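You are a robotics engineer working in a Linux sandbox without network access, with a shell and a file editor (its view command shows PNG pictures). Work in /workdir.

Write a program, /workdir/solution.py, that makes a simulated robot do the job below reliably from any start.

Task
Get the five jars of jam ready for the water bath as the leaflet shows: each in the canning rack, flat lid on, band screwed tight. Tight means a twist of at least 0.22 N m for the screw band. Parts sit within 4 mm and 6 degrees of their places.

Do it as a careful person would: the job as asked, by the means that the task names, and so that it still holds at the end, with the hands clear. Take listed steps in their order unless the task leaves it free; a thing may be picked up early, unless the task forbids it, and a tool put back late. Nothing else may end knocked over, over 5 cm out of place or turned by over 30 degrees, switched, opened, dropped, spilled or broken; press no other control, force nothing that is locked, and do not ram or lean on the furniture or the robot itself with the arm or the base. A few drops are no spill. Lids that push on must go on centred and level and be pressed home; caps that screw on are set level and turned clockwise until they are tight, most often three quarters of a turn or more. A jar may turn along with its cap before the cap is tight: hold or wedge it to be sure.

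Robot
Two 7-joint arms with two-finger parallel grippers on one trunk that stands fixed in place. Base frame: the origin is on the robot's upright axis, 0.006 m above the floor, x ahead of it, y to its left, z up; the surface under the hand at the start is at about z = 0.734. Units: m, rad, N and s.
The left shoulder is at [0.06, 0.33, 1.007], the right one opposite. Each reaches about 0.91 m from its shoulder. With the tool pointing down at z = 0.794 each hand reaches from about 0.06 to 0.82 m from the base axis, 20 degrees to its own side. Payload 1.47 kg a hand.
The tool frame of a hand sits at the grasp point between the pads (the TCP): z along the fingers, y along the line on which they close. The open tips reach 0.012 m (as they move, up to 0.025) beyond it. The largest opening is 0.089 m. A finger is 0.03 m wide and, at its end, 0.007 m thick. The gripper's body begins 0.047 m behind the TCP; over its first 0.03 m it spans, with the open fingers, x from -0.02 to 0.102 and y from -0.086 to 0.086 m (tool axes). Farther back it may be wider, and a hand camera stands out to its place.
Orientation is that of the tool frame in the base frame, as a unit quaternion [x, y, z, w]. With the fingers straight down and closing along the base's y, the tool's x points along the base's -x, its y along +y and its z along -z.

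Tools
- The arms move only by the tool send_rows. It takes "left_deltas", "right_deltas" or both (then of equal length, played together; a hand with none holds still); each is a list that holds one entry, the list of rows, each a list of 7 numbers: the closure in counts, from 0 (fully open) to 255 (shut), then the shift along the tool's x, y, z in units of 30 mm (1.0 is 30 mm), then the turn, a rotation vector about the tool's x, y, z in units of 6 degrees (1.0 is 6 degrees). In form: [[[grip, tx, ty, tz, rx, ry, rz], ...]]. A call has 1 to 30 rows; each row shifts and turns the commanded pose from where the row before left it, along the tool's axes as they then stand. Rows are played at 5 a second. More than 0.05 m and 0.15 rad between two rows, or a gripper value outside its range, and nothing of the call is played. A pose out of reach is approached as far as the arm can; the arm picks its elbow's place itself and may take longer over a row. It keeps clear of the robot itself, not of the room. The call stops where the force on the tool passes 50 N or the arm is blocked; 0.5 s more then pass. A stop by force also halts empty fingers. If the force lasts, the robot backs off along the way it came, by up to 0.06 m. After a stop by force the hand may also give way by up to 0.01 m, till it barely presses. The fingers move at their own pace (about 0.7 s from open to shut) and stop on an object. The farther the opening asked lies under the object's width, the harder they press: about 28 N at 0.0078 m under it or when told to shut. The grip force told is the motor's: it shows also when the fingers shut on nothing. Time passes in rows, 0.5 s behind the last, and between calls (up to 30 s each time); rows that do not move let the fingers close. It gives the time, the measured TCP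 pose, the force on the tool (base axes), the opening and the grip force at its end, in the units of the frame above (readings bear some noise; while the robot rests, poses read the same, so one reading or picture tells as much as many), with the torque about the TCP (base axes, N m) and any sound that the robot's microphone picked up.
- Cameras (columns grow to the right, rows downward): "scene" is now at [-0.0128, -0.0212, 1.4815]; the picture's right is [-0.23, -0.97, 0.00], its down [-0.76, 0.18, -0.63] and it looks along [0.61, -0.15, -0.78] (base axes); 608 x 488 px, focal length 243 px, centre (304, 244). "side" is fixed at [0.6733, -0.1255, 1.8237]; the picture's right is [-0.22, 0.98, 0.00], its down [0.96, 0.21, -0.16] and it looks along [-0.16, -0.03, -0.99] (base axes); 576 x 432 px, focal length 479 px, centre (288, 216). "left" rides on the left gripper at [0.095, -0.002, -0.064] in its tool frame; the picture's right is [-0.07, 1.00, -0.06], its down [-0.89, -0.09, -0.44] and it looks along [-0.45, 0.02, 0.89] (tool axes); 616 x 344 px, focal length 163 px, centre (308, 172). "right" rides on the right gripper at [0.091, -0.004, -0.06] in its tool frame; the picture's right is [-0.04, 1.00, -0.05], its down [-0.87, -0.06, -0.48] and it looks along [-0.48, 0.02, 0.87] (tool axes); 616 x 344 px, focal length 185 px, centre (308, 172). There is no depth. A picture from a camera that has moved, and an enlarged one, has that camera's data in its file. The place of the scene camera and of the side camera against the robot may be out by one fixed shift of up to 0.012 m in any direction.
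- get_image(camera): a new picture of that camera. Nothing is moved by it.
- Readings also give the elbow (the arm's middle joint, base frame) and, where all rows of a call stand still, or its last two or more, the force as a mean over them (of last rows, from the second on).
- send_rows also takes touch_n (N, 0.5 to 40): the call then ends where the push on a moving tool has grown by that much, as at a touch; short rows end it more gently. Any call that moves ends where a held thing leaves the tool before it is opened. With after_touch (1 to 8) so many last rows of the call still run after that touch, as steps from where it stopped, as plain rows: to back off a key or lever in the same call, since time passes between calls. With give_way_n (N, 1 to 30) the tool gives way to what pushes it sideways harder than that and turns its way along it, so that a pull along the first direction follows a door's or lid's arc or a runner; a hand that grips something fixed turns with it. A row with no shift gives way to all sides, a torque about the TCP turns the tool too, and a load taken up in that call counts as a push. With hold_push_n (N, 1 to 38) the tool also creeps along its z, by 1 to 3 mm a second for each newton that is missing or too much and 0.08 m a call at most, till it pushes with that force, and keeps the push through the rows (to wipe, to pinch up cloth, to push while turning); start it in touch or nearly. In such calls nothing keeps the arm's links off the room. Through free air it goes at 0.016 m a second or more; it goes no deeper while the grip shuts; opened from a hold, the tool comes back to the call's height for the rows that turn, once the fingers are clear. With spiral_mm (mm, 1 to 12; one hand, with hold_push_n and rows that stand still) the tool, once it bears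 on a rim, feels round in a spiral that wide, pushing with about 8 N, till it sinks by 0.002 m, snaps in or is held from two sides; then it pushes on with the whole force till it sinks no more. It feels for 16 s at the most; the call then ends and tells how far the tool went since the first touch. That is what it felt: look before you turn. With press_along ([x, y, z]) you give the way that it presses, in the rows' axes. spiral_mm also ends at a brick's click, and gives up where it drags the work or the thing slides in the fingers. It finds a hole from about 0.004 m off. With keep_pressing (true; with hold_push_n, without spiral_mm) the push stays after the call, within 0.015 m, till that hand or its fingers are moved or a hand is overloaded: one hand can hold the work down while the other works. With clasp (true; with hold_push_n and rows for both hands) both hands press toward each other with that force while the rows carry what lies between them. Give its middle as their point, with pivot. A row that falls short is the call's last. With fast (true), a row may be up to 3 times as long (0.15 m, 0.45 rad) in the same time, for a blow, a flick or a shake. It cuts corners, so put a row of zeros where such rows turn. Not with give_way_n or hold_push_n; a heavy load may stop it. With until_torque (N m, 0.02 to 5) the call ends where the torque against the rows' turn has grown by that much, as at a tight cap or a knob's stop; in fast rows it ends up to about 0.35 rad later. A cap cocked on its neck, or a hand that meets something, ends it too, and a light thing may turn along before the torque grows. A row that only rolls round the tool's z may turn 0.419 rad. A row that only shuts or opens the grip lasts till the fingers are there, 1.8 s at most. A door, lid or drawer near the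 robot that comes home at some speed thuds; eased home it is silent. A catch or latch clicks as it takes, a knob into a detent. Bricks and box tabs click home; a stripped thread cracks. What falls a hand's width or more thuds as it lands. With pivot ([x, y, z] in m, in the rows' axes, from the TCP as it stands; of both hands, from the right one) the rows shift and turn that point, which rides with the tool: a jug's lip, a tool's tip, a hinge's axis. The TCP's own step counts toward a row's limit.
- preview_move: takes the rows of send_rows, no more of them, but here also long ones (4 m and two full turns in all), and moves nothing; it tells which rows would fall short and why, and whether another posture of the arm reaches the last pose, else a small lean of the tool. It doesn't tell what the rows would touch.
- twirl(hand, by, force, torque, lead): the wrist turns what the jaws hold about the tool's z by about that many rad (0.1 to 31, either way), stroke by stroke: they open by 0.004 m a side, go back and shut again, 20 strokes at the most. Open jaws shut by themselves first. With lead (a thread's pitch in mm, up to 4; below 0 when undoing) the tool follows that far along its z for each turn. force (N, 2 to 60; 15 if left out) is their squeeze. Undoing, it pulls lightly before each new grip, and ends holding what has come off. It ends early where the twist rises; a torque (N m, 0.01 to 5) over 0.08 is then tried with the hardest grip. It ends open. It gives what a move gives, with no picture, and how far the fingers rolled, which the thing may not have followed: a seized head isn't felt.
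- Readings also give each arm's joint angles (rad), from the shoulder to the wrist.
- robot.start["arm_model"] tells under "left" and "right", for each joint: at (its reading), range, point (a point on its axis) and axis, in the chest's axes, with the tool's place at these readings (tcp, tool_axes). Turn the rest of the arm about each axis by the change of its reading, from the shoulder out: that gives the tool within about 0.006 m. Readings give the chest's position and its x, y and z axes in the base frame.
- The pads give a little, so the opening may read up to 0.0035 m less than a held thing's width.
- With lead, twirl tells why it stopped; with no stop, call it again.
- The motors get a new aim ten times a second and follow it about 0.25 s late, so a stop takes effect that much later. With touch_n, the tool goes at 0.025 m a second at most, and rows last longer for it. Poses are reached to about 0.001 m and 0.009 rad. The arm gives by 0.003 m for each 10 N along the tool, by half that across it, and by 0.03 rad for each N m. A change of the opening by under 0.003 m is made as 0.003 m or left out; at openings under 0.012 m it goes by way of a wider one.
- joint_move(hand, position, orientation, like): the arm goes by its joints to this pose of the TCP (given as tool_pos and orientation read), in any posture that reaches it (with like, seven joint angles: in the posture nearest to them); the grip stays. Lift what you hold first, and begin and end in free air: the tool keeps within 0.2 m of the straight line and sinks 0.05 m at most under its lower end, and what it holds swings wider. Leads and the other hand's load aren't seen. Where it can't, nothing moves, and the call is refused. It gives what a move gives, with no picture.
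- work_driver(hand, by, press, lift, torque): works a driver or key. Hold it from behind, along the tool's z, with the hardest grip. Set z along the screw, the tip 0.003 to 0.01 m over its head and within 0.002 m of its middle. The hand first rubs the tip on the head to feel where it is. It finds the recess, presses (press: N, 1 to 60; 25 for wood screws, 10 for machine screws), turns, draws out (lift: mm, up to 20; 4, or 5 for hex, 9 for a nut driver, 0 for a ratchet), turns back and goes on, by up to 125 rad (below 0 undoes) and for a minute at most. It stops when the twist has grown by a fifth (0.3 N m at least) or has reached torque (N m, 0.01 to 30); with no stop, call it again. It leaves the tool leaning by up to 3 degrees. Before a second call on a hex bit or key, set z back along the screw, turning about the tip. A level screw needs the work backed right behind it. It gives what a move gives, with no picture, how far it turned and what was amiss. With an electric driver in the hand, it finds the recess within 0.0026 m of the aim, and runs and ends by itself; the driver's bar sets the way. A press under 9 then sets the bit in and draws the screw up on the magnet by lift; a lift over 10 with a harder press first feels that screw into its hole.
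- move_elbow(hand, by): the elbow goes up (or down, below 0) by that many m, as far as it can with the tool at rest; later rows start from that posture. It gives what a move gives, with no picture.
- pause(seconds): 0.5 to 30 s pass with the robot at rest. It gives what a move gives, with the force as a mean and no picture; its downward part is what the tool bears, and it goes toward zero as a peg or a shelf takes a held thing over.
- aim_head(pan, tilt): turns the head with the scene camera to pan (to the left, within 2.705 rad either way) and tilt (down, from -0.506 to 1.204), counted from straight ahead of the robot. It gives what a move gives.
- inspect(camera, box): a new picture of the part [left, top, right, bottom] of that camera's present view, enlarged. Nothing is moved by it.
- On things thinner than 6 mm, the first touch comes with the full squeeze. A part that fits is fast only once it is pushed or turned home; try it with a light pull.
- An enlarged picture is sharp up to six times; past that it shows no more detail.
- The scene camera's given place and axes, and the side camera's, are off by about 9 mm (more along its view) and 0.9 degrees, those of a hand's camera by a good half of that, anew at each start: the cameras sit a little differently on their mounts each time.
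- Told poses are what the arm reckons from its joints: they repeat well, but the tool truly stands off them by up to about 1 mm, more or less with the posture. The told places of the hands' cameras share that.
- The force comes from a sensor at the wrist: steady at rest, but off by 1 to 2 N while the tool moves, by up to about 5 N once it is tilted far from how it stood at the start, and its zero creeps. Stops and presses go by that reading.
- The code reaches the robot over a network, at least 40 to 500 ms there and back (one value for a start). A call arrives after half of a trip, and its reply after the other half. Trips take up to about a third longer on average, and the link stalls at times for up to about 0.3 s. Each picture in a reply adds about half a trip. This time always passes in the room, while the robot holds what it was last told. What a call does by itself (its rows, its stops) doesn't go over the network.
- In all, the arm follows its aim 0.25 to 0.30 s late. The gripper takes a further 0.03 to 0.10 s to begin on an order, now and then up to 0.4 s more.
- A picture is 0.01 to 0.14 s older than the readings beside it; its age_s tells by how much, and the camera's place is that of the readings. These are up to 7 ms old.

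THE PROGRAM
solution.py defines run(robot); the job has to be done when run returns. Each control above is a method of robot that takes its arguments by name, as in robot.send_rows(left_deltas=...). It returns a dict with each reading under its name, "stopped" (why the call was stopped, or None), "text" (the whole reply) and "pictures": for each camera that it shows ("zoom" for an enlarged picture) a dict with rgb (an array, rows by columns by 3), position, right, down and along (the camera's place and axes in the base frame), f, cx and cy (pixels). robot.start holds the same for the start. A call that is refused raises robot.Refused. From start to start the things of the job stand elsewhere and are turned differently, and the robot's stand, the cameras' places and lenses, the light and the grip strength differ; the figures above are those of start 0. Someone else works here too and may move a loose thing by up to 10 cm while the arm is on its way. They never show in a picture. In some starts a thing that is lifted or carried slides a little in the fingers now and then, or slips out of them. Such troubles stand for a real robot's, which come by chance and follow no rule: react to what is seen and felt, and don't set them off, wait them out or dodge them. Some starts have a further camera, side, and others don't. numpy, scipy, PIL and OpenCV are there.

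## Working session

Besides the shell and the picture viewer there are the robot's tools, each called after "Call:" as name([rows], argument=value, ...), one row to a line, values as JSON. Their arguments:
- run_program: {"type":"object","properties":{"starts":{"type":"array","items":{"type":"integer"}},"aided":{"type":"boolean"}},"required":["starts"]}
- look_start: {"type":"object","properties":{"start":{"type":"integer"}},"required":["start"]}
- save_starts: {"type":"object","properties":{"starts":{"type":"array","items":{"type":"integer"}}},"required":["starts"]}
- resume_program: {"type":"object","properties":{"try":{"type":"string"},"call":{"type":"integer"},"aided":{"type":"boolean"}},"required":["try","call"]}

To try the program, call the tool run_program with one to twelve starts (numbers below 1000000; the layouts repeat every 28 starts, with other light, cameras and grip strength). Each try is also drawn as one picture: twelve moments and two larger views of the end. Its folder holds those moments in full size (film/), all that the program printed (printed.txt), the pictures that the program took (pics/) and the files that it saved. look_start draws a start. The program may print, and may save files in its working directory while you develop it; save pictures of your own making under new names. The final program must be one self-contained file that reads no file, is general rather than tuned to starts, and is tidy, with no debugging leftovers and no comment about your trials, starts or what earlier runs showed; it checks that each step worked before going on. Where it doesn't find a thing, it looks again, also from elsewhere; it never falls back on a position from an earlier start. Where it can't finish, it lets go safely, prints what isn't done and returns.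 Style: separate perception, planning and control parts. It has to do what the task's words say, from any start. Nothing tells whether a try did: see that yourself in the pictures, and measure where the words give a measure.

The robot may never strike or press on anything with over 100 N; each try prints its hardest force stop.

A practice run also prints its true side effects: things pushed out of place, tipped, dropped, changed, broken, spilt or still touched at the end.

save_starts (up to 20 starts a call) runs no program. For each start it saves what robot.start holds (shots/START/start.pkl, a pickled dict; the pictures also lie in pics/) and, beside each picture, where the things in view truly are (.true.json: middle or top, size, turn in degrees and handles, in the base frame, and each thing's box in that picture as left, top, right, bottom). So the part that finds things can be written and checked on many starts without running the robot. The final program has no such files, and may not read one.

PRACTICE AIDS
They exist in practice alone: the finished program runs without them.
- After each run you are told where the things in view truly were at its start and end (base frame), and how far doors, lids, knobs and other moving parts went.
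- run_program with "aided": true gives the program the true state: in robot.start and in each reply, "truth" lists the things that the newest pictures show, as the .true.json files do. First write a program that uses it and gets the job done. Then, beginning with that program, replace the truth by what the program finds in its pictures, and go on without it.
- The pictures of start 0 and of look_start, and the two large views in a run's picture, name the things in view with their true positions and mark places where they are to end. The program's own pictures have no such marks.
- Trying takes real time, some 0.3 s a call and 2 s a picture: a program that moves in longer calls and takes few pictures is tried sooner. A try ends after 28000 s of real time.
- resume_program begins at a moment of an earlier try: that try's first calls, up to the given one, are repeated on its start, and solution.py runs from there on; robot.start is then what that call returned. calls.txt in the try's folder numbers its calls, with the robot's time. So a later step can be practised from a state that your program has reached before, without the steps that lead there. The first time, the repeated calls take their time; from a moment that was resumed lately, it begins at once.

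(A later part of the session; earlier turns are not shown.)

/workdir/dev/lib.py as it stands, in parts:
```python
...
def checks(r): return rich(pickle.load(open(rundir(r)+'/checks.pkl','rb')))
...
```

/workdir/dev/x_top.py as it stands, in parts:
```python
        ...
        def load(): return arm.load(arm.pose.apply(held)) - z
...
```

```bash
cd /workdir && cat > dev/play.py <<'E'
import pickle,sys,glob,numpy as np
# jar offsets from ring middles, from the truth stored with the last fits of a run
for d in sorted(glob.glob('/workdir/runs/%s*'%sys.argv[1])):
    C=pickle.load(open(d+'/checks.pkl','rb')); out=[]
    for c in C:
        if 'confirm' not in c['at'] or 'tighten' not in c['at']: continue
        T=c['truth']; r=[t for t in T if t['name']=='canning rack']
        if not r: continue
        r=r[0]; s=r['size'][0]/0.217; p=c['part'][2]['top']
        j=min([t for t in T if t['name']=='canning jar'],key=lambda t:np.hypot(*(np.array(t['centre'])-p)[:2]))
        a=np.radians(r['yaw']+90+72*np.arange(5)); seats=np.array(r['centre'][:2])+0.0714*s*np.c_[np.cos(a),np.sin(a)]
        out.append(round(1000*np.linalg.norm(seats-j['centre'][:2],axis=1).min(),1))
    print(d[-12:],'s %.2f'%s,[float(x) for x in out])
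E
python dev/play.py 032; python dev/play.py 031; python dev/play.py 021
```

```text
s/032_start0 s 1.01 [3.1, 2.3, 1.9]
s/032_start1 s 1.00 [3.1, 1.8, 2.1]
/032_start12 s 1.02 [2.9, 2.5, 2.7]
/032_start17 s 1.06 [3.1, 0.5, 0.5]
s/032_start4 s 1.03 [3.1, 2.2, 2.8]
s/032_start6 s 1.11 [2.0, 1.5, 1.3]
s/031_start0 s 1.01 [2.1, 2.3, 2.3]
s/031_start1 s 1.00 [2.4, 1.5, 1.4]
/031_start12 s 1.02 [2.0, 0.9, 2.3]
/031_start17 s 1.06 [1.8, 0.7, 1.5]
s/031_start3 s 1.00 [1.9, 1.6, 3.0]
s/031_start4 s 0.96 [2.4, 1.6, 1.2]
s/031_start6 s 1.11 [3.1, 1.5, 1.8]
s/031_start8 s 1.06 [3.3, 2.0, 2.0]
s/021_start0 s 1.01 [2.1, 1.6, 0.5, 1.2, 0.9]
s/021_start1 s 1.00 [1.6, 0.9, 2.2, 2.0, 0.1]
/021_start12 s 1.02 [2.1, 1.7, 1.2, 0.6, 1.8]
/021_start13 s 0.96 [0.8, 2.7, 2.2, 1.1, 1.3]
/021_start14 s 1.07 [1.8, 1.2, 1.5, 2.4, 1.5]
/021_start16 s 1.05 [1.2, 1.6, 1.9, 1.0, 1.4]
/021_start17 s 1.06 [0.2, 0.9, 1.4, 1.4, 1.1]
s/021_start3 s 1.00 [1.3, 1.4, 0.4, 2.8, 1.0]
/021_start37 s 1.00 [1.1, 0.5, 2.3, 2.4, 1.5]
s/021_start4 s 0.96 [1.0, 1.7, 1.4, 1.7, 1.0]
s/021_start6 s 1.11 [0.7, 1.6, 2.3, 1.7, 1.3]
s/021_start8 s 1.06 [1.4, 1.5, 2.4, 1.9, 1.6]
```

```bash
cd /workdir && cat src/3_model.py | sed -n 1,268p
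```

```text
# =============================================================================
# Planning: what the arms reach and what is in their way
# =============================================================================

class Kinematics:
    """One arm's geometry. Joint angles come as rows of seven, one row for each pose."""

    def __init__(self, model, chest):
        self.zero = np.array(model["at"])
        self.low, self.high = np.array(model["range"]).T
        self.points = chest.apply(model["point"])
        self.axes = np.array([chest.R @ unit(axis) for axis in model["axis"]])
        self.tool = chest @ Pose(np.array(model["tcp"]), turn(rotvec(np.array(model["tool_axes"]).T)))
        self.shoulder = self.points[0]
        self.roll_sign = np.sign(self.axes[6] @ self.tool.R[:, 2])
        self.length = np.linalg.norm(np.diff(self.points[[0, 3, 4]], axis=0), axis=1).sum()

    def forward(self, angles):
        """The tool's poses, and a point on and the direction of each joint's axis."""
        link, points, axes = Pose(np.zeros((len(angles), 3)), np.eye(3)), [], []
        for point, axis, change in zip(self.points, self.axes, (angles - self.zero).T):
            points.append(link.apply(point))
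            axes.append(link.R @ axis)
            R = about(axis, change)
            link = link @ Pose(point - R @ point, R)
        return link @ self.tool, np.stack(points, 1), np.stack(axes, 1)

    def elbow_up(self, goals, wrist=0.0):
        """Rough postures for the goals, with the forearm rolled by the given angle."""
        angles = np.tile([0.0, 0.25, 0.0, 1.7, wrist, 1.2, 0.0], (len(goals), 1))
        angles[:, 0] = self.axes[0, 2] * azimuth((goals.p - 0.25 * goals.R[:, :, 2] - self.shoulder).T)
        return angles

    def solve(self, goals, near=None):
        """Postures for the goals, and their costs: infinite where out of reach."""
        angles = self.elbow_up(goals) if near is None else near
        for _ in range(14):
            tool, points, axes = self.forward(angles)
            rest = tool.R.swapaxes(1, 2) @ goals.R
            roll = np.arctan2(rest[:, 1, 0] - rest[:, 0, 1], rest[:, 0, 0] + rest[:, 1, 1])
            miss = np.c_[goals.p - tool.p, 0.2 * rotvec(goals.R @ (tool.R @ about(UP, roll)).swapaxes(1, 2))]
            rates = np.concatenate([np.cross(axes, tool.p[:, None] - points), 0.2 * axes], 2)
            change = rates @ np.linalg.solve(rates.swapaxes(1, 2) @ rates + 1e-4 * np.eye(6), miss[..., None])
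            angles = angles + change[..., 0] / np.maximum(1.0, np.abs(change).max(1) / 0.4)
            angles[:, 6] = wrap(angles[:, 6] + self.roll_sign * roll)
        span = np.linalg.norm(points[:, 4] - self.shoulder, axis=1)
        leeway = np.minimum(angles - self.low, self.high - angles)
        cost = (penalty(self.length - span, 0.015, 0.06) + penalty(span, 0.17, 0.28)
                + penalty(leeway[:, :6].min(1), 0.1, 0.4) + penalty(leeway[:, 6], 0.3, 0.8)
                + penalty(np.hypot(*points[:, 3, :2].T) - TRUNK_RADIUS, 0.0, 0.04))
        return angles, np.where(np.linalg.norm(miss, axis=1) < 0.001, cost, np.inf)


def penalty(margin, least, enough):
    """0 for an ample margin, rising to 1 at the least one, infinite below it."""
    return np.where(margin < least, np.inf, np.clip((enough - margin) / (enough - least), 0, 1) ** 2)


def tip_length(opening):
    """How far the fingertips reach beyond the tool point."""
    return np.interp(opening, [0.0, 0.042, 0.054, 0.072, 0.089], [0.025, 0.0233, 0.0215, 0.018, 0.012])


def box_distance(points, low, high):
    outside = np.maximum(low - points, points - high)
    return np.linalg.norm(np.maximum(outside, 0), axis=-1) + np.minimum(outside.max(-1), 0)


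class Shape:
    """A hand as boxes in its tool frame, with the fingers anywhere between two openings."""

    def __init__(self, camera, narrow, wide):
        tip, inner, outer = tip_length(narrow), narrow / 2, wide / 2
        finger = np.array([[[-PAD_HALF_WIDTH, inner, tip - 0.04], [PAD_HALF_WIDTH, outer + 0.0075, tip]],
                           [[-0.009, inner, tip - 0.045], [0.009, outer + 0.0135, tip - 0.009]],
                           [[-0.018, inner, tip - 0.062], [0.018, outer + 0.026, tip - 0.04]],
                           [[-0.012, inner, tip - 0.095], [0.012, outer + 0.046, tip - 0.06]]])
        body = np.array([[[-0.028, -0.053, -0.09], [0.028, 0.053, -0.047]],
                         [[-0.038, -0.053, -0.16], [0.038, 0.053, -0.09]],
                         [[-0.057, -0.028, -0.122], [-0.028, 0.028, -0.083]],
                         [[-0.043, -0.058, -0.3], [0.043, 0.058, -0.16]],
                         [[0.03, -0.008, -0.135], [camera[0], 0.008, camera[2] - 0.02]],
                         camera + np.array([[-0.015, -0.015, -0.04], [0.025, 0.015, 0.002]])])
        body += np.array([-0.004, 0.004])[:, None]
        self.boxes = np.vstack([finger, np.sort(finger * [1, -1, 1], axis=1), body])
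        spacings = [0.007, 0.007, 0.02, 0.02] * 2 + [0.025] * len(body)
        self.points = np.vstack([self.skin(*box, spacing) for box, spacing in zip(self.boxes, spacings)])

    @staticmethod
    def skin(low, high, spacing):
        sides = [np.linspace(a, b, int(np.ceil((b - a) / spacing)) + 1) for a, b in zip(low, high)]
        points = np.stack(np.meshgrid(*sides), -1).reshape(-1, 3)
        return points[((points == low) | (points == high)).sum(1) >= 2]

    def distance(self, points):
        return min(box_distance(points, *box).min() for box in self.boxes)


class Obstacles:
    """The things on the table as upright cylinders, with the leaflet and the ground."""

    def __init__(self, rack, parts, leaflet, ground):
        self.rack, self.leaflet, self.ground = rack, leaflet, ground
        tops = [(rack.centre, PLATE_RADIUS), (rack.centre + UP * KNOB_HEIGHT * rack.scale, KNOB_RADIUS)]
        tops += [(rack.seat(ring) + UP * RING_HEIGHT * rack.scale, RING_RADIUS) for ring in range(COUNT)]
        for part in parts:
            steps = JAR_PROFILE if part.kind == "jar" else [(RADIUS[part.kind], 0.0)]
            highest = part.top + UP * part.radius * np.sin(part.tilt)
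            tops += [(highest - part.axis * depth * rack.scale, radius) for radius, depth in steps]
        self.cylinders = [(top, radius * rack.scale) for top, radius in tops]

    def to_leaflet(self, points):
        if self.leaflet is None:
            return np.full(np.shape(points)[:-1], np.inf)
        width, length = LEAFLET_SIZE
        return box_distance(self.leaflet.inverse().apply(points), [0.0, -width / 2, -0.1], [0.3, width / 2, length])

    def clearance(self, points):
        """For each row of points, the least distance from anything but the ground."""
        least = np.minimum(self.to_leaflet(points).min(1) - 0.01, 0.03)
        for top, radius in self.cylinders:
            rows, columns = np.nonzero(points[..., 2] < top[2] + 0.03)
            offsets = points[rows, columns] - top
            np.minimum.at(least, rows, np.maximum(np.hypot(offsets[:, 0], offsets[:, 1]) - radius, offsets[:, 2]))
        return least

    def cost(self, poses, shape):
        """How tight the poses are for the hand; far to the sides there may be walls."""
        points = poses.apply(shape.points)
        aside = np.maximum(np.abs(points[..., 1] - self.rack.centre[1]).max(1) - 0.5, 0)
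        over_ground = (points[..., 2] - self.ground.height(points)).min(1)
        return 2 * penalty(self.clearance(points), 0.0005, 0.012) + 3 * penalty(over_ground, -0.0015, 0.002) + 15 * aside


# =============================================================================
# Planning: holds, strokes and paths
# =============================================================================

YAWS = np.radians(np.arange(0, 360, 10))
LEANS = np.radians([0, 8, 16, 24, 32, -8, -16])
# For what lies far out or flat on the ground, the pads take hold with their lowest corners.
CORNER_LEANS = np.radians([20, 36, 46, 56])
# How far the fingertips go under a part's top, the preferred depth first.
DEPTHS = {"jar": (0.031,), "lid": (0.0045, 0.0028), "band": (0.012, 0.009, 0.006)}
LEAST_DEPTH = {"jar": 0.0235, "lid": 0.0025, "band": 0.004}
# How much wider than a part the jaws open, on the table and in the rack.
WIDE, SNUG = 0.018, 0.009


def pointing(lean):
    """The tool's axes, fingers down and camera ahead, with the wrist leaning back."""
    return about(Y, -lean) @ np.diag([1.0, -1.0, -1.0])


def hold_at(part, lean, depth, edge=0.0):
    """The tool in the part's frame when that point of the fingertips' edge is so far under the top."""
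    R = pointing(lean)
    return Pose(-UP * depth - R @ [edge, 0.0, tip_length(2 * part.radius)], R)


def holds_of(part):
    """The ways to hold a part, with what each costs."""
    for lean in LEANS:
        for depth in DEPTHS[part.kind]:
            if part.kind != "lid":
                depth -= PAD_HALF_WIDTH * abs(np.sin(lean)) / part.scale
            if depth >= LEAST_DEPTH[part.kind]:
                yield hold_at(part, lean, depth * part.scale), abs(lean) + 200 * (DEPTHS[part.kind][0] - depth)
    for lean, depth in product(CORNER_LEANS, DEPTHS[part.kind][:2]):
        yield hold_at(part, lean, depth * part.scale, -PAD_HALF_WIDTH), 5 + lean + 200 * (DEPTHS[part.kind][0] - depth)


def around(part, hold, yaws=YAWS):
    """The tool's poses for a hold, all round the part's axis."""
    return Pose(part.top, tilt_to(part.axis) @ about(UP, yaws)) @ hold


def aligned(pose, held, place):
    """The tool pose nearest to this one that has the held part upright at its place."""
    R = tilt_to(pose.R @ held.axis).T @ pose.R
    return Pose(place.top - R @ held.top, R)


def between(start, goal, step):
    """Evenly spaced poses up to the goal."""
    rest = rotvec(start.R.T @ goal.R)
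    count = max(np.linalg.norm(goal.p - start.p) / step, np.linalg.norm(rest) / TURN_STEP, 1)
    shares = np.linspace(0, 1, int(np.ceil(count)) + 1)[1:]
    return Pose(start.p + np.outer(shares, goal.p - start.p), start.R @ about(rest, shares))


@dataclass
class Twist:
    """Where the turning hand holds a band while the other one presses on the lid."""
    hand: str
    grip: Pose
    ready: Pose
    approach: Pose
    press: Pose
    posture: np.ndarray

    def shifted(self, shift):
        poses = (self.grip, self.ready, self.approach, self.press)
        return Twist(self.hand, *(pose.shifted(shift) for pose in poses), self.posture)


class Planner:
    def __init__(self, kinematics, cameras):
        self.kinematics, self.cameras = kinematics, cameras

    def shape(self, hand, part, spare):
        return Shape(self.cameras[hand], 2 * part.radius, 2 * part.radius + spare)

    def rate(self, hand, poses, shape, obstacles):
        """The cost of working at each pose, coming from above, and the wrist's roll there."""
        height = obstacles.rack.table + CARRY_HEIGHT
        angles, cost = self.kinematics[hand].solve(poses.shifted(np.outer(height - poses.p[:, 2], UP)))
        fit = np.isfinite(cost)
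        if fit.any():
            cost[fit] += obstacles.cost(poses[fit], shape)
        return cost, angles[:, 6]

    def hold_costs(self, hand, part, spare, obstacles):
        """For each way to hold the part, the cost of the best pose that holds it so."""
        if level_distance(part.top, self.kinematics[hand].shoulder) > 0.92:
            return np.array([np.inf for _ in holds_of(part)])
        shape = self.shape(hand, part, spare)
        poses = Pose.join([around(part, hold, YAWS[::2]) for hold, _ in holds_of(part)])
        return self.rate(hand, poses, shape, obstacles)[0].reshape(-1, len(YAWS[::2])).min(1)

    def transfer(self, parts, places, obstacles_without, busy):
        """Which hand takes which part to which place next, so that all can be served."""
        own = np.array([cost for _, cost in holds_of(parts[0])])
        picks, puts = (np.array([[self.hold_costs(hand, part, spare, obstacles_without(part)) for hand in HANDS]
                                 for part in group]) for group, spare in ((parts, WIDE), (places, SNUG)))
        costs = (picks[:, None] + puts[None] + own).min(3) + [[[3 * part.failures]] for part in parts]
        pairs = list(zip(*linear_sum_assignment(np.minimum(costs.min(2), 50.0))))
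        change = [0.0 if hand == busy else 0.2 for hand in HANDS]
        cost, i, j, h = min((costs[i, j, h] + change[h], i, j, h) for i, j in pairs for h in (0, 1))
        if not np.isfinite(cost):
            raise Mishap(f"no hand can bring a {parts[0].kind} to the rack")
        return HANDS[h], i, j, puts[j, h] + own

    def best_pose(self, hand, part, holds, spare, obstacles, roll):
        """The cheapest pose for any of the holds (with their costs), near the wrist's present roll."""
        poses = Pose.join([around(part, hold) for hold, _ in holds])
        cost, rolls = self.rate(hand, poses, self.shape(hand, part, spare), obstacles)
        cost += np.repeat([extra for _, extra in holds], len(YAWS)) + 0.06 * np.abs(rolls - roll)
        if not np.isfinite(cost.min()):
            raise Mishap(f"the {hand} hand has no room at the {part.kind}")
        return poses[cost.argmin()]

    def stroke(self, hand, band, holds, obstacles):
        """The start and the angle of the longest clockwise turn, for the first hold that turns well."""
        strokes = []
        for rank, hold in enumerate(holds):
            poses = around(band, hold, -YAWS)
            cost, rolls = self.rate(hand, poses, self.shape(hand, band, SNUG), obstacles)
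            free = np.isfinite(cost + np.roll(cost, -1)) & (np.abs(np.roll(rolls, -1) - rolls) < 1.0)
            angles = YAWS[[np.roll(free, -start).argmin() for start in range(len(YAWS))]]
            strokes.append((min(angles.max(), 3.5) - 0.2 * rank, poses[angles.argmax()], angles.max()))
        _, start, angle = max(strokes, key=lambda stroke: stroke[0])
        if angle < 0.15:
            raise Mishap(f"the {hand} hand has no room to turn the band")
        return start, angle
```

```bash
cd /workdir && cat mk.sh && cat src/0_common.py && cat src/4_control.py
```

```text
#!/bin/bash
# mk.sh [final | TRY CALL [TRY CALL ...]]
cd /workdir
if [ "$1" = final ]; then cat src/*.py > solution.py; else
( cat src/*.py; [ -n "$EXTRA" ] && cat $EXTRA; echo "RESUMES='$*'.split()"; cat dev/harness.py ) > solution.py; fi
python -m py_compile solution.py; wc -l solution.py
"""Get five jars of jam ready for the water bath.

The steps follow the leaflet: every jar into a ring of the rack, a flat lid on
every jar, then a band screwed tight on every jar. For the final twist one hand
holds the lid down, so that the jar cannot turn along, while the other turns.

Parts of the file: geometry, perception, planning, control, the job.
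"""
from dataclasses import dataclass, replace
from itertools import chain, product

import cv2
import numpy as np
from scipy import ndimage
from scipy.optimize import least_squares, linear_sum_assignment
from scipy.spatial import cKDTree
from scipy.spatial.transform import Rotation

# =============================================================================
# Geometry
# =============================================================================

HANDS = ("left", "right")
SIDE = {"left": 1.0, "right": -1.0}
OTHER = {"left": "right", "right": "left"}
X, Y, UP = np.eye(3)
COUNT = 5

# Shapes of the kit in m. All share one scale factor, measured on the rack.
PLATE_RADIUS = 0.1095
PLATE_THICKNESS = 0.007
HOLE_RADII = 0.0231 + 0.01385 * np.arange(6)
HOLES_PER_CIRCLE = 30
HOLE_PHASE = np.radians(-3.0)
RING_CIRCLE = 0.0714
RING_RADIUS = 0.032
RING_HEIGHT = 0.028
KNOB_RADIUS = 0.011
KNOB_HEIGHT = 0.045
BOARD_THICKNESS = 0.008
PEG_HEIGHT = 0.0115
LEAFLET_LEAN = 0.5
LEAFLET_SIZE = (0.42, 0.31)
RADIUS = {"jar": 0.0273, "lid": 0.0247, "band": 0.0278}
HEIGHT = {"jar": 0.0645, "lid": 0.0039, "band": 0.0147}
JAR_PROFILE = [(0.025, 0.0), (0.0273, 0.014), (0.0273, 0.04)]
LID_RECESS = 0.0015

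TRUNK_RADIUS = 0.19
PAD_HALF_WIDTH = 0.016
TURN_STEP = 0.14
CARRY_HEIGHT = 0.17
HOVER = 0.03
PRESS_OPENING = 0.018
TWIST_STROKE = 0.3


class Mishap(Exception):
    """A step didn't work out as planned."""


class NoWay(Mishap):
    """A hand can't get to where it was to go."""


def unit(vector):
    return np.asarray(vector, float) / max(np.linalg.norm(vector), 1e-12)


def wrap(angle):
    return (angle + np.pi) % (2 * np.pi) - np.pi


def azimuth(vector):
    return np.arctan2(vector[1], vector[0])


def heading(angle):
    """Level unit vectors for one or more azimuths."""
    return np.stack([np.cos(angle), np.sin(angle), np.zeros_like(angle)], -1)


def turn(vectors):
    """Rotation matrices for one or more rotation vectors."""
    vectors = np.asarray(vectors, float)
    if vectors.ndim == 1:
        return cv2.Rodrigues(vectors)[0]
    return Rotation.from_rotvec(vectors.reshape(-1, 3)).as_matrix().reshape(*vectors.shape, 3)


def rotvec(matrices):
    return Rotation.from_matrix(matrices.reshape(-1, 3, 3)).as_rotvec().reshape(matrices.shape[:-1])


def about(axis, angles):
    return turn(np.multiply.outer(angles, axis))


def tilt_to(axis):
    """The shortest rotation that takes the vertical to the axis."""
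    normal = np.array([-axis[1], axis[0], 0.0])
    angle = np.arctan2(np.linalg.norm(normal), axis[2])
    return turn(unit(normal if normal.any() else X) * angle)


def level_distance(a, b):
    return float(np.hypot(a[0] - b[0], a[1] - b[1]))


@dataclass
class Pose:
    """A frame, or an array of frames: the origin p, and the axes as the columns of R."""
    p: np.ndarray
    R: np.ndarray

    def __post_init__(self):
        shape = np.broadcast_shapes(np.shape(self.p), self.R.shape[:-1])
        self.p, self.R = np.broadcast_to(self.p, shape), np.broadcast_to(self.R, shape + (3,))

    def __getitem__(self, index):
        return Pose(self.p[index], self.R[index])

    def __len__(self):
        return len(self.p)

    def __matmul__(self, other):
        return Pose(self.p + (self.R @ other.p[..., None])[..., 0], self.R @ other.R)

    @classmethod
    def join(cls, poses):
        return cls(np.vstack([pose.p for pose in poses]), np.vstack([pose.R.reshape(-1, 3, 3) for pose in poses]))

    def inverse(self):
        back = self.R.swapaxes(-1, -2)
        return Pose(-(back @ self.p[..., None])[..., 0], back)

    def apply(self, points):
        origin = self.p if self.p.ndim == 1 or np.ndim(points) == 1 else self.p[..., None, :]
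        return np.asarray(points) @ self.R.swapaxes(-1, -2) + origin

    def shifted(self, shift):
        return Pose(self.p + shift, self.R)

    def swung(self, centre, angles):
        """This frame turned about the vertical through the centre."""
        return Pose(centre, about(UP, angles)) @ self.shifted(-centre)


@dataclass(eq=False)
class Part:
    """A jar, lid or band: the middle of its top and its axis (foot to top)."""
    kind: str
    top: np.ndarray
    axis: np.ndarray
    scale: float
    score: float = 0.0
    failures: int = 0

    @property
    def radius(self):
        return RADIUS[self.kind] * self.scale

    @property
    def height(self):
        return HEIGHT[self.kind] * self.scale

    @property
    def middle(self):
        return self.top - self.axis * self.height / 2

    @property
    def tilt(self):
        return float(np.arccos(np.clip(self.axis[2], -1.0, 1.0)))

    @property
    def frame(self):
        return Pose(self.top, tilt_to(self.axis))

    def moved(self, pose):
        return replace(self, top=pose.apply(self.top), axis=pose.R @ self.axis)


@dataclass
class Rack:
    """The rack: the middle of its plate's top and the azimuth of ring 0."""
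    centre: np.ndarray
    yaw: float
    scale: float

    @property
    def table(self):
        return self.centre[2] - PLATE_THICKNESS * self.scale

    def covers(self, place):
        return level_distance(place, self.centre) < PLATE_RADIUS * self.scale

    def seat(self, ring):
        """The point of the plate under the middle of a ring."""
        return self.centre + RING_CIRCLE * self.scale * heading(self.yaw + 2 * np.pi * ring / COUNT)

    def holes(self):
        steps = np.arange(HOLES_PER_CIRCLE) + 0.5 * np.arange(len(HOLE_RADII))[:, None]
        ways = heading(self.yaw + HOLE_PHASE + 2 * np.pi * steps / HOLES_PER_CIRCLE)
        return self.centre + self.scale * (HOLE_RADII[:, None, None] * ways).reshape(-1, 3)



# =============================================================================
# Control
# =============================================================================

GRIP_OPENINGS = [0.0, 0.0104, 0.0187, 0.0367, 0.054, 0.072, 0.0889]
SHUT = 255
GRIP_COUNTS = [SHUT, 225, 200, 150, 100, 50, 0]
ROW_SHIFT, ROW_TURN = 0.03, np.radians(6)
ARM_GIVE, WRIST_GIVE = 0.0003, 0.05


class Arm:
    """One arm with its hand: its latest readings and the moves made of rows."""

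    def __init__(self, robot, hand, kinematics, readings):
        self.robot, self.hand, self.kinematics, self.readings = robot, hand, kinematics, readings
        self.closure = 0

    def read(self, name):
        return np.array(self.readings[f"{self.hand}_{name}"], float)

    @property
    def pose(self):
        return Pose(self.read("tool_pos"), Rotation.from_quat(self.read("orientation")).as_matrix())

    @property
    def posture(self):
        return self.read("joint angles")

    @property
    def roll(self):
        return self.posture[6]

    @property
    def holding(self):
        return self.closure == SHUT and self.read("opening") > 0.002

    def take_in(self, reply):
        """Note a move's readings; True if it ended at a touch, or as open fingers came away from something."""
        self.readings.update(reply)
        reason = reply["stopped"]
        if reason and "asked" not in reason and (self.closure == SHUT or "left the tool" not in reason):
            raise Mishap(reason)
        if "out of reach" in reply["text"]:
            raise Mishap(f"the {self.hand} hand fell short")
        return bool(reason)

    def go(self, posture, pose=None, splits=2):
        """Go by the joints to a posture, or to the pose next to it; by halves if the whole way is refused."""
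        pose = self.kinematics.forward(posture[None])[0][0] if pose is None else pose
        try:
            self.take_in(self.robot.joint_move(hand=self.hand, position=pose.p.tolist(), like=posture.tolist(),
                                               orientation=Rotation.from_matrix(np.array(pose.R)).as_quat().tolist()))
        except self.robot.Refused as refusal:
            if not splits:
                raise NoWay(f"the {self.hand} hand can't go on: {refusal}") from refusal
            self.go((self.posture + posture) / 2, None, splits - 1)
            self.go(posture, pose, splits - 1)

    def play(self, motions, **options):
        rows = [[self.closure, *map(float, motion)] for motion in motions]
        calls = [{f"{self.hand}_deltas": [rows[first:first + 30]]} for first in range(0, len(rows), 30)]
        return any(self.take_in(self.robot.send_rows(**call, **options)) for call in calls)

    def follow(self, poses, rest=1, **options):
        steps = Pose.join([self.pose, poses[:-1]]).inverse() @ poses
        motions = np.c_[steps.p / ROW_SHIFT, rotvec(steps.R) / ROW_TURN]
        return self.play(np.vstack([motions, np.zeros((rest, 6))]), **options)

    def move(self, goal, step=0.02):
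        for _ in range(3):
            if not self.follow(between(self.pose, goal, step)):
                break

    def feel(self, goal, step=0.005, force=3.0):
        """Go toward the goal until something is touched twice at one place; True if so."""
        touched = np.full(3, np.inf)
        for _ in range(8):
            if not self.follow(between(self.pose, goal, step), rest=0, touch_n=force):
                return False
            if np.linalg.norm(self.pose.p - touched) < 0.002 or np.linalg.norm(self.pose.p - goal.p) < 0.004:
                break
            touched, step = self.pose.p, min(step, 0.002)
        return True

    def approach(self, goal):
        if self.feel(goal, force=4.0):
            raise Mishap(f"the {self.hand} hand met something on its way")

    def settle(self, goal):
        """Take out what a longer move has left of the way to the goal."""
        for _ in range(2):
            rest = self.pose.inverse() @ goal
            if np.linalg.norm(rest.p) > 0.0005 or np.linalg.norm(rotvec(rest.R)) > 0.012:
                self.move(goal)

    def rise(self, height):
        if self.pose.p[2] < height - 0.005:
            self.move(self.pose.shifted(UP * (height - self.pose.p[2])), 0.015)

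    def grip(self, opening):
        closure = int(round(np.interp(opening, GRIP_OPENINGS, GRIP_COUNTS)))
        if closure != self.closure:
            self.closure = closure
            self.play(np.zeros((1, 6)))

    def swing(self, centre, angle, step=TURN_STEP, **options):
        """Turn about the vertical through the centre, clockwise if the angle is above 0."""
        angles = np.linspace(0, -angle, int(np.ceil(abs(angle) / step)) + 1)[1:]
        return self.follow(self.pose.swung(centre, angles), **options)

    def load(self, point):
        """The force on the hand, and its moment about the point."""
        force = self.read("contact_force")
        return np.array([force, self.read("torque") + np.cross(self.pose.p - point, force)])

    def bear_down(self, point, force, unloaded):
        """Build up a straight push on the point with the edges of both fingertips, and keep it."""
        attitude, along = self.pose.R, heading(azimuth(self.pose.R[:, 2]))
        for share in (0.2, 0.4, 0.6, 0.8, 0.95, 1.0, 1.0):
            push, moment = self.load(point) - unloaded
            attitude = turn(along * (moment @ along) * WRIST_GIVE) @ attitude
            goal = Pose(self.pose.p + push * [1, 1, 0] * ARM_GIVE, attitude)
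            self.follow(goal[None], rest=3, keep_pressing=True, **self.pressing(share * force, -attitude[:, 0]))

    def pressing(self, force, way=-UP):
        """The options of a call that keeps pushing that way."""
        return {"hold_push_n": force, "press_along": (self.pose.R.T @ way).tolist()}


class Cameras:
    """Takes pictures and corrects them for the cameras' mounting errors."""

    def __init__(self, robot, arms):
        self.robot, self.arms = robot, arms
        views = {name: View.of(name, robot.start["pictures"][name]) for name in ("scene", *HANDS)}
        self.lenses = {**views, **{hand: replace(views[hand], pose=arms[hand].pose.inverse() @ views[hand].pose)
                                   for hand in HANDS}}
        self.errors = {}

    def view(self, camera, picture):
        return View.of(camera, picture).corrected(self.errors.get(camera, np.zeros(6)))

    def whole(self, camera):
        return self.view(camera, self.robot.get_image(camera=camera)["pictures"][camera])

    def zoom(self, camera, centres, radius):
        """An enlarged view that takes in level discs round the centres."""
        lens = self.lenses[camera]
        if camera in HANDS:
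            lens = replace(lens, pose=self.arms[camera].pose @ lens.pose)
        rims = np.reshape(centres, (-1, 1, 3)) + radius * heading(YAWS)
        pixels = np.clip(lens.project(rims.reshape(-1, 3)), 0, lens.size)
        if np.ptp(pixels, axis=0).min() < 8:
            return self.whole(camera)
        box = [int(value) for value in (*pixels.min(0), *pixels.max(0))]
        return self.view(camera, self.robot.inspect(camera=camera, box=box)["pictures"]["zoom"])

    def aim_head(self, point):
        way = point - self.lenses["scene"].pose.p
        self.robot.aim_head(pan=float(azimuth(way)), tilt=float(min(-np.arcsin(unit(way)[2]), 1.2)))
        self.lenses["scene"] = self.whole("scene")
```

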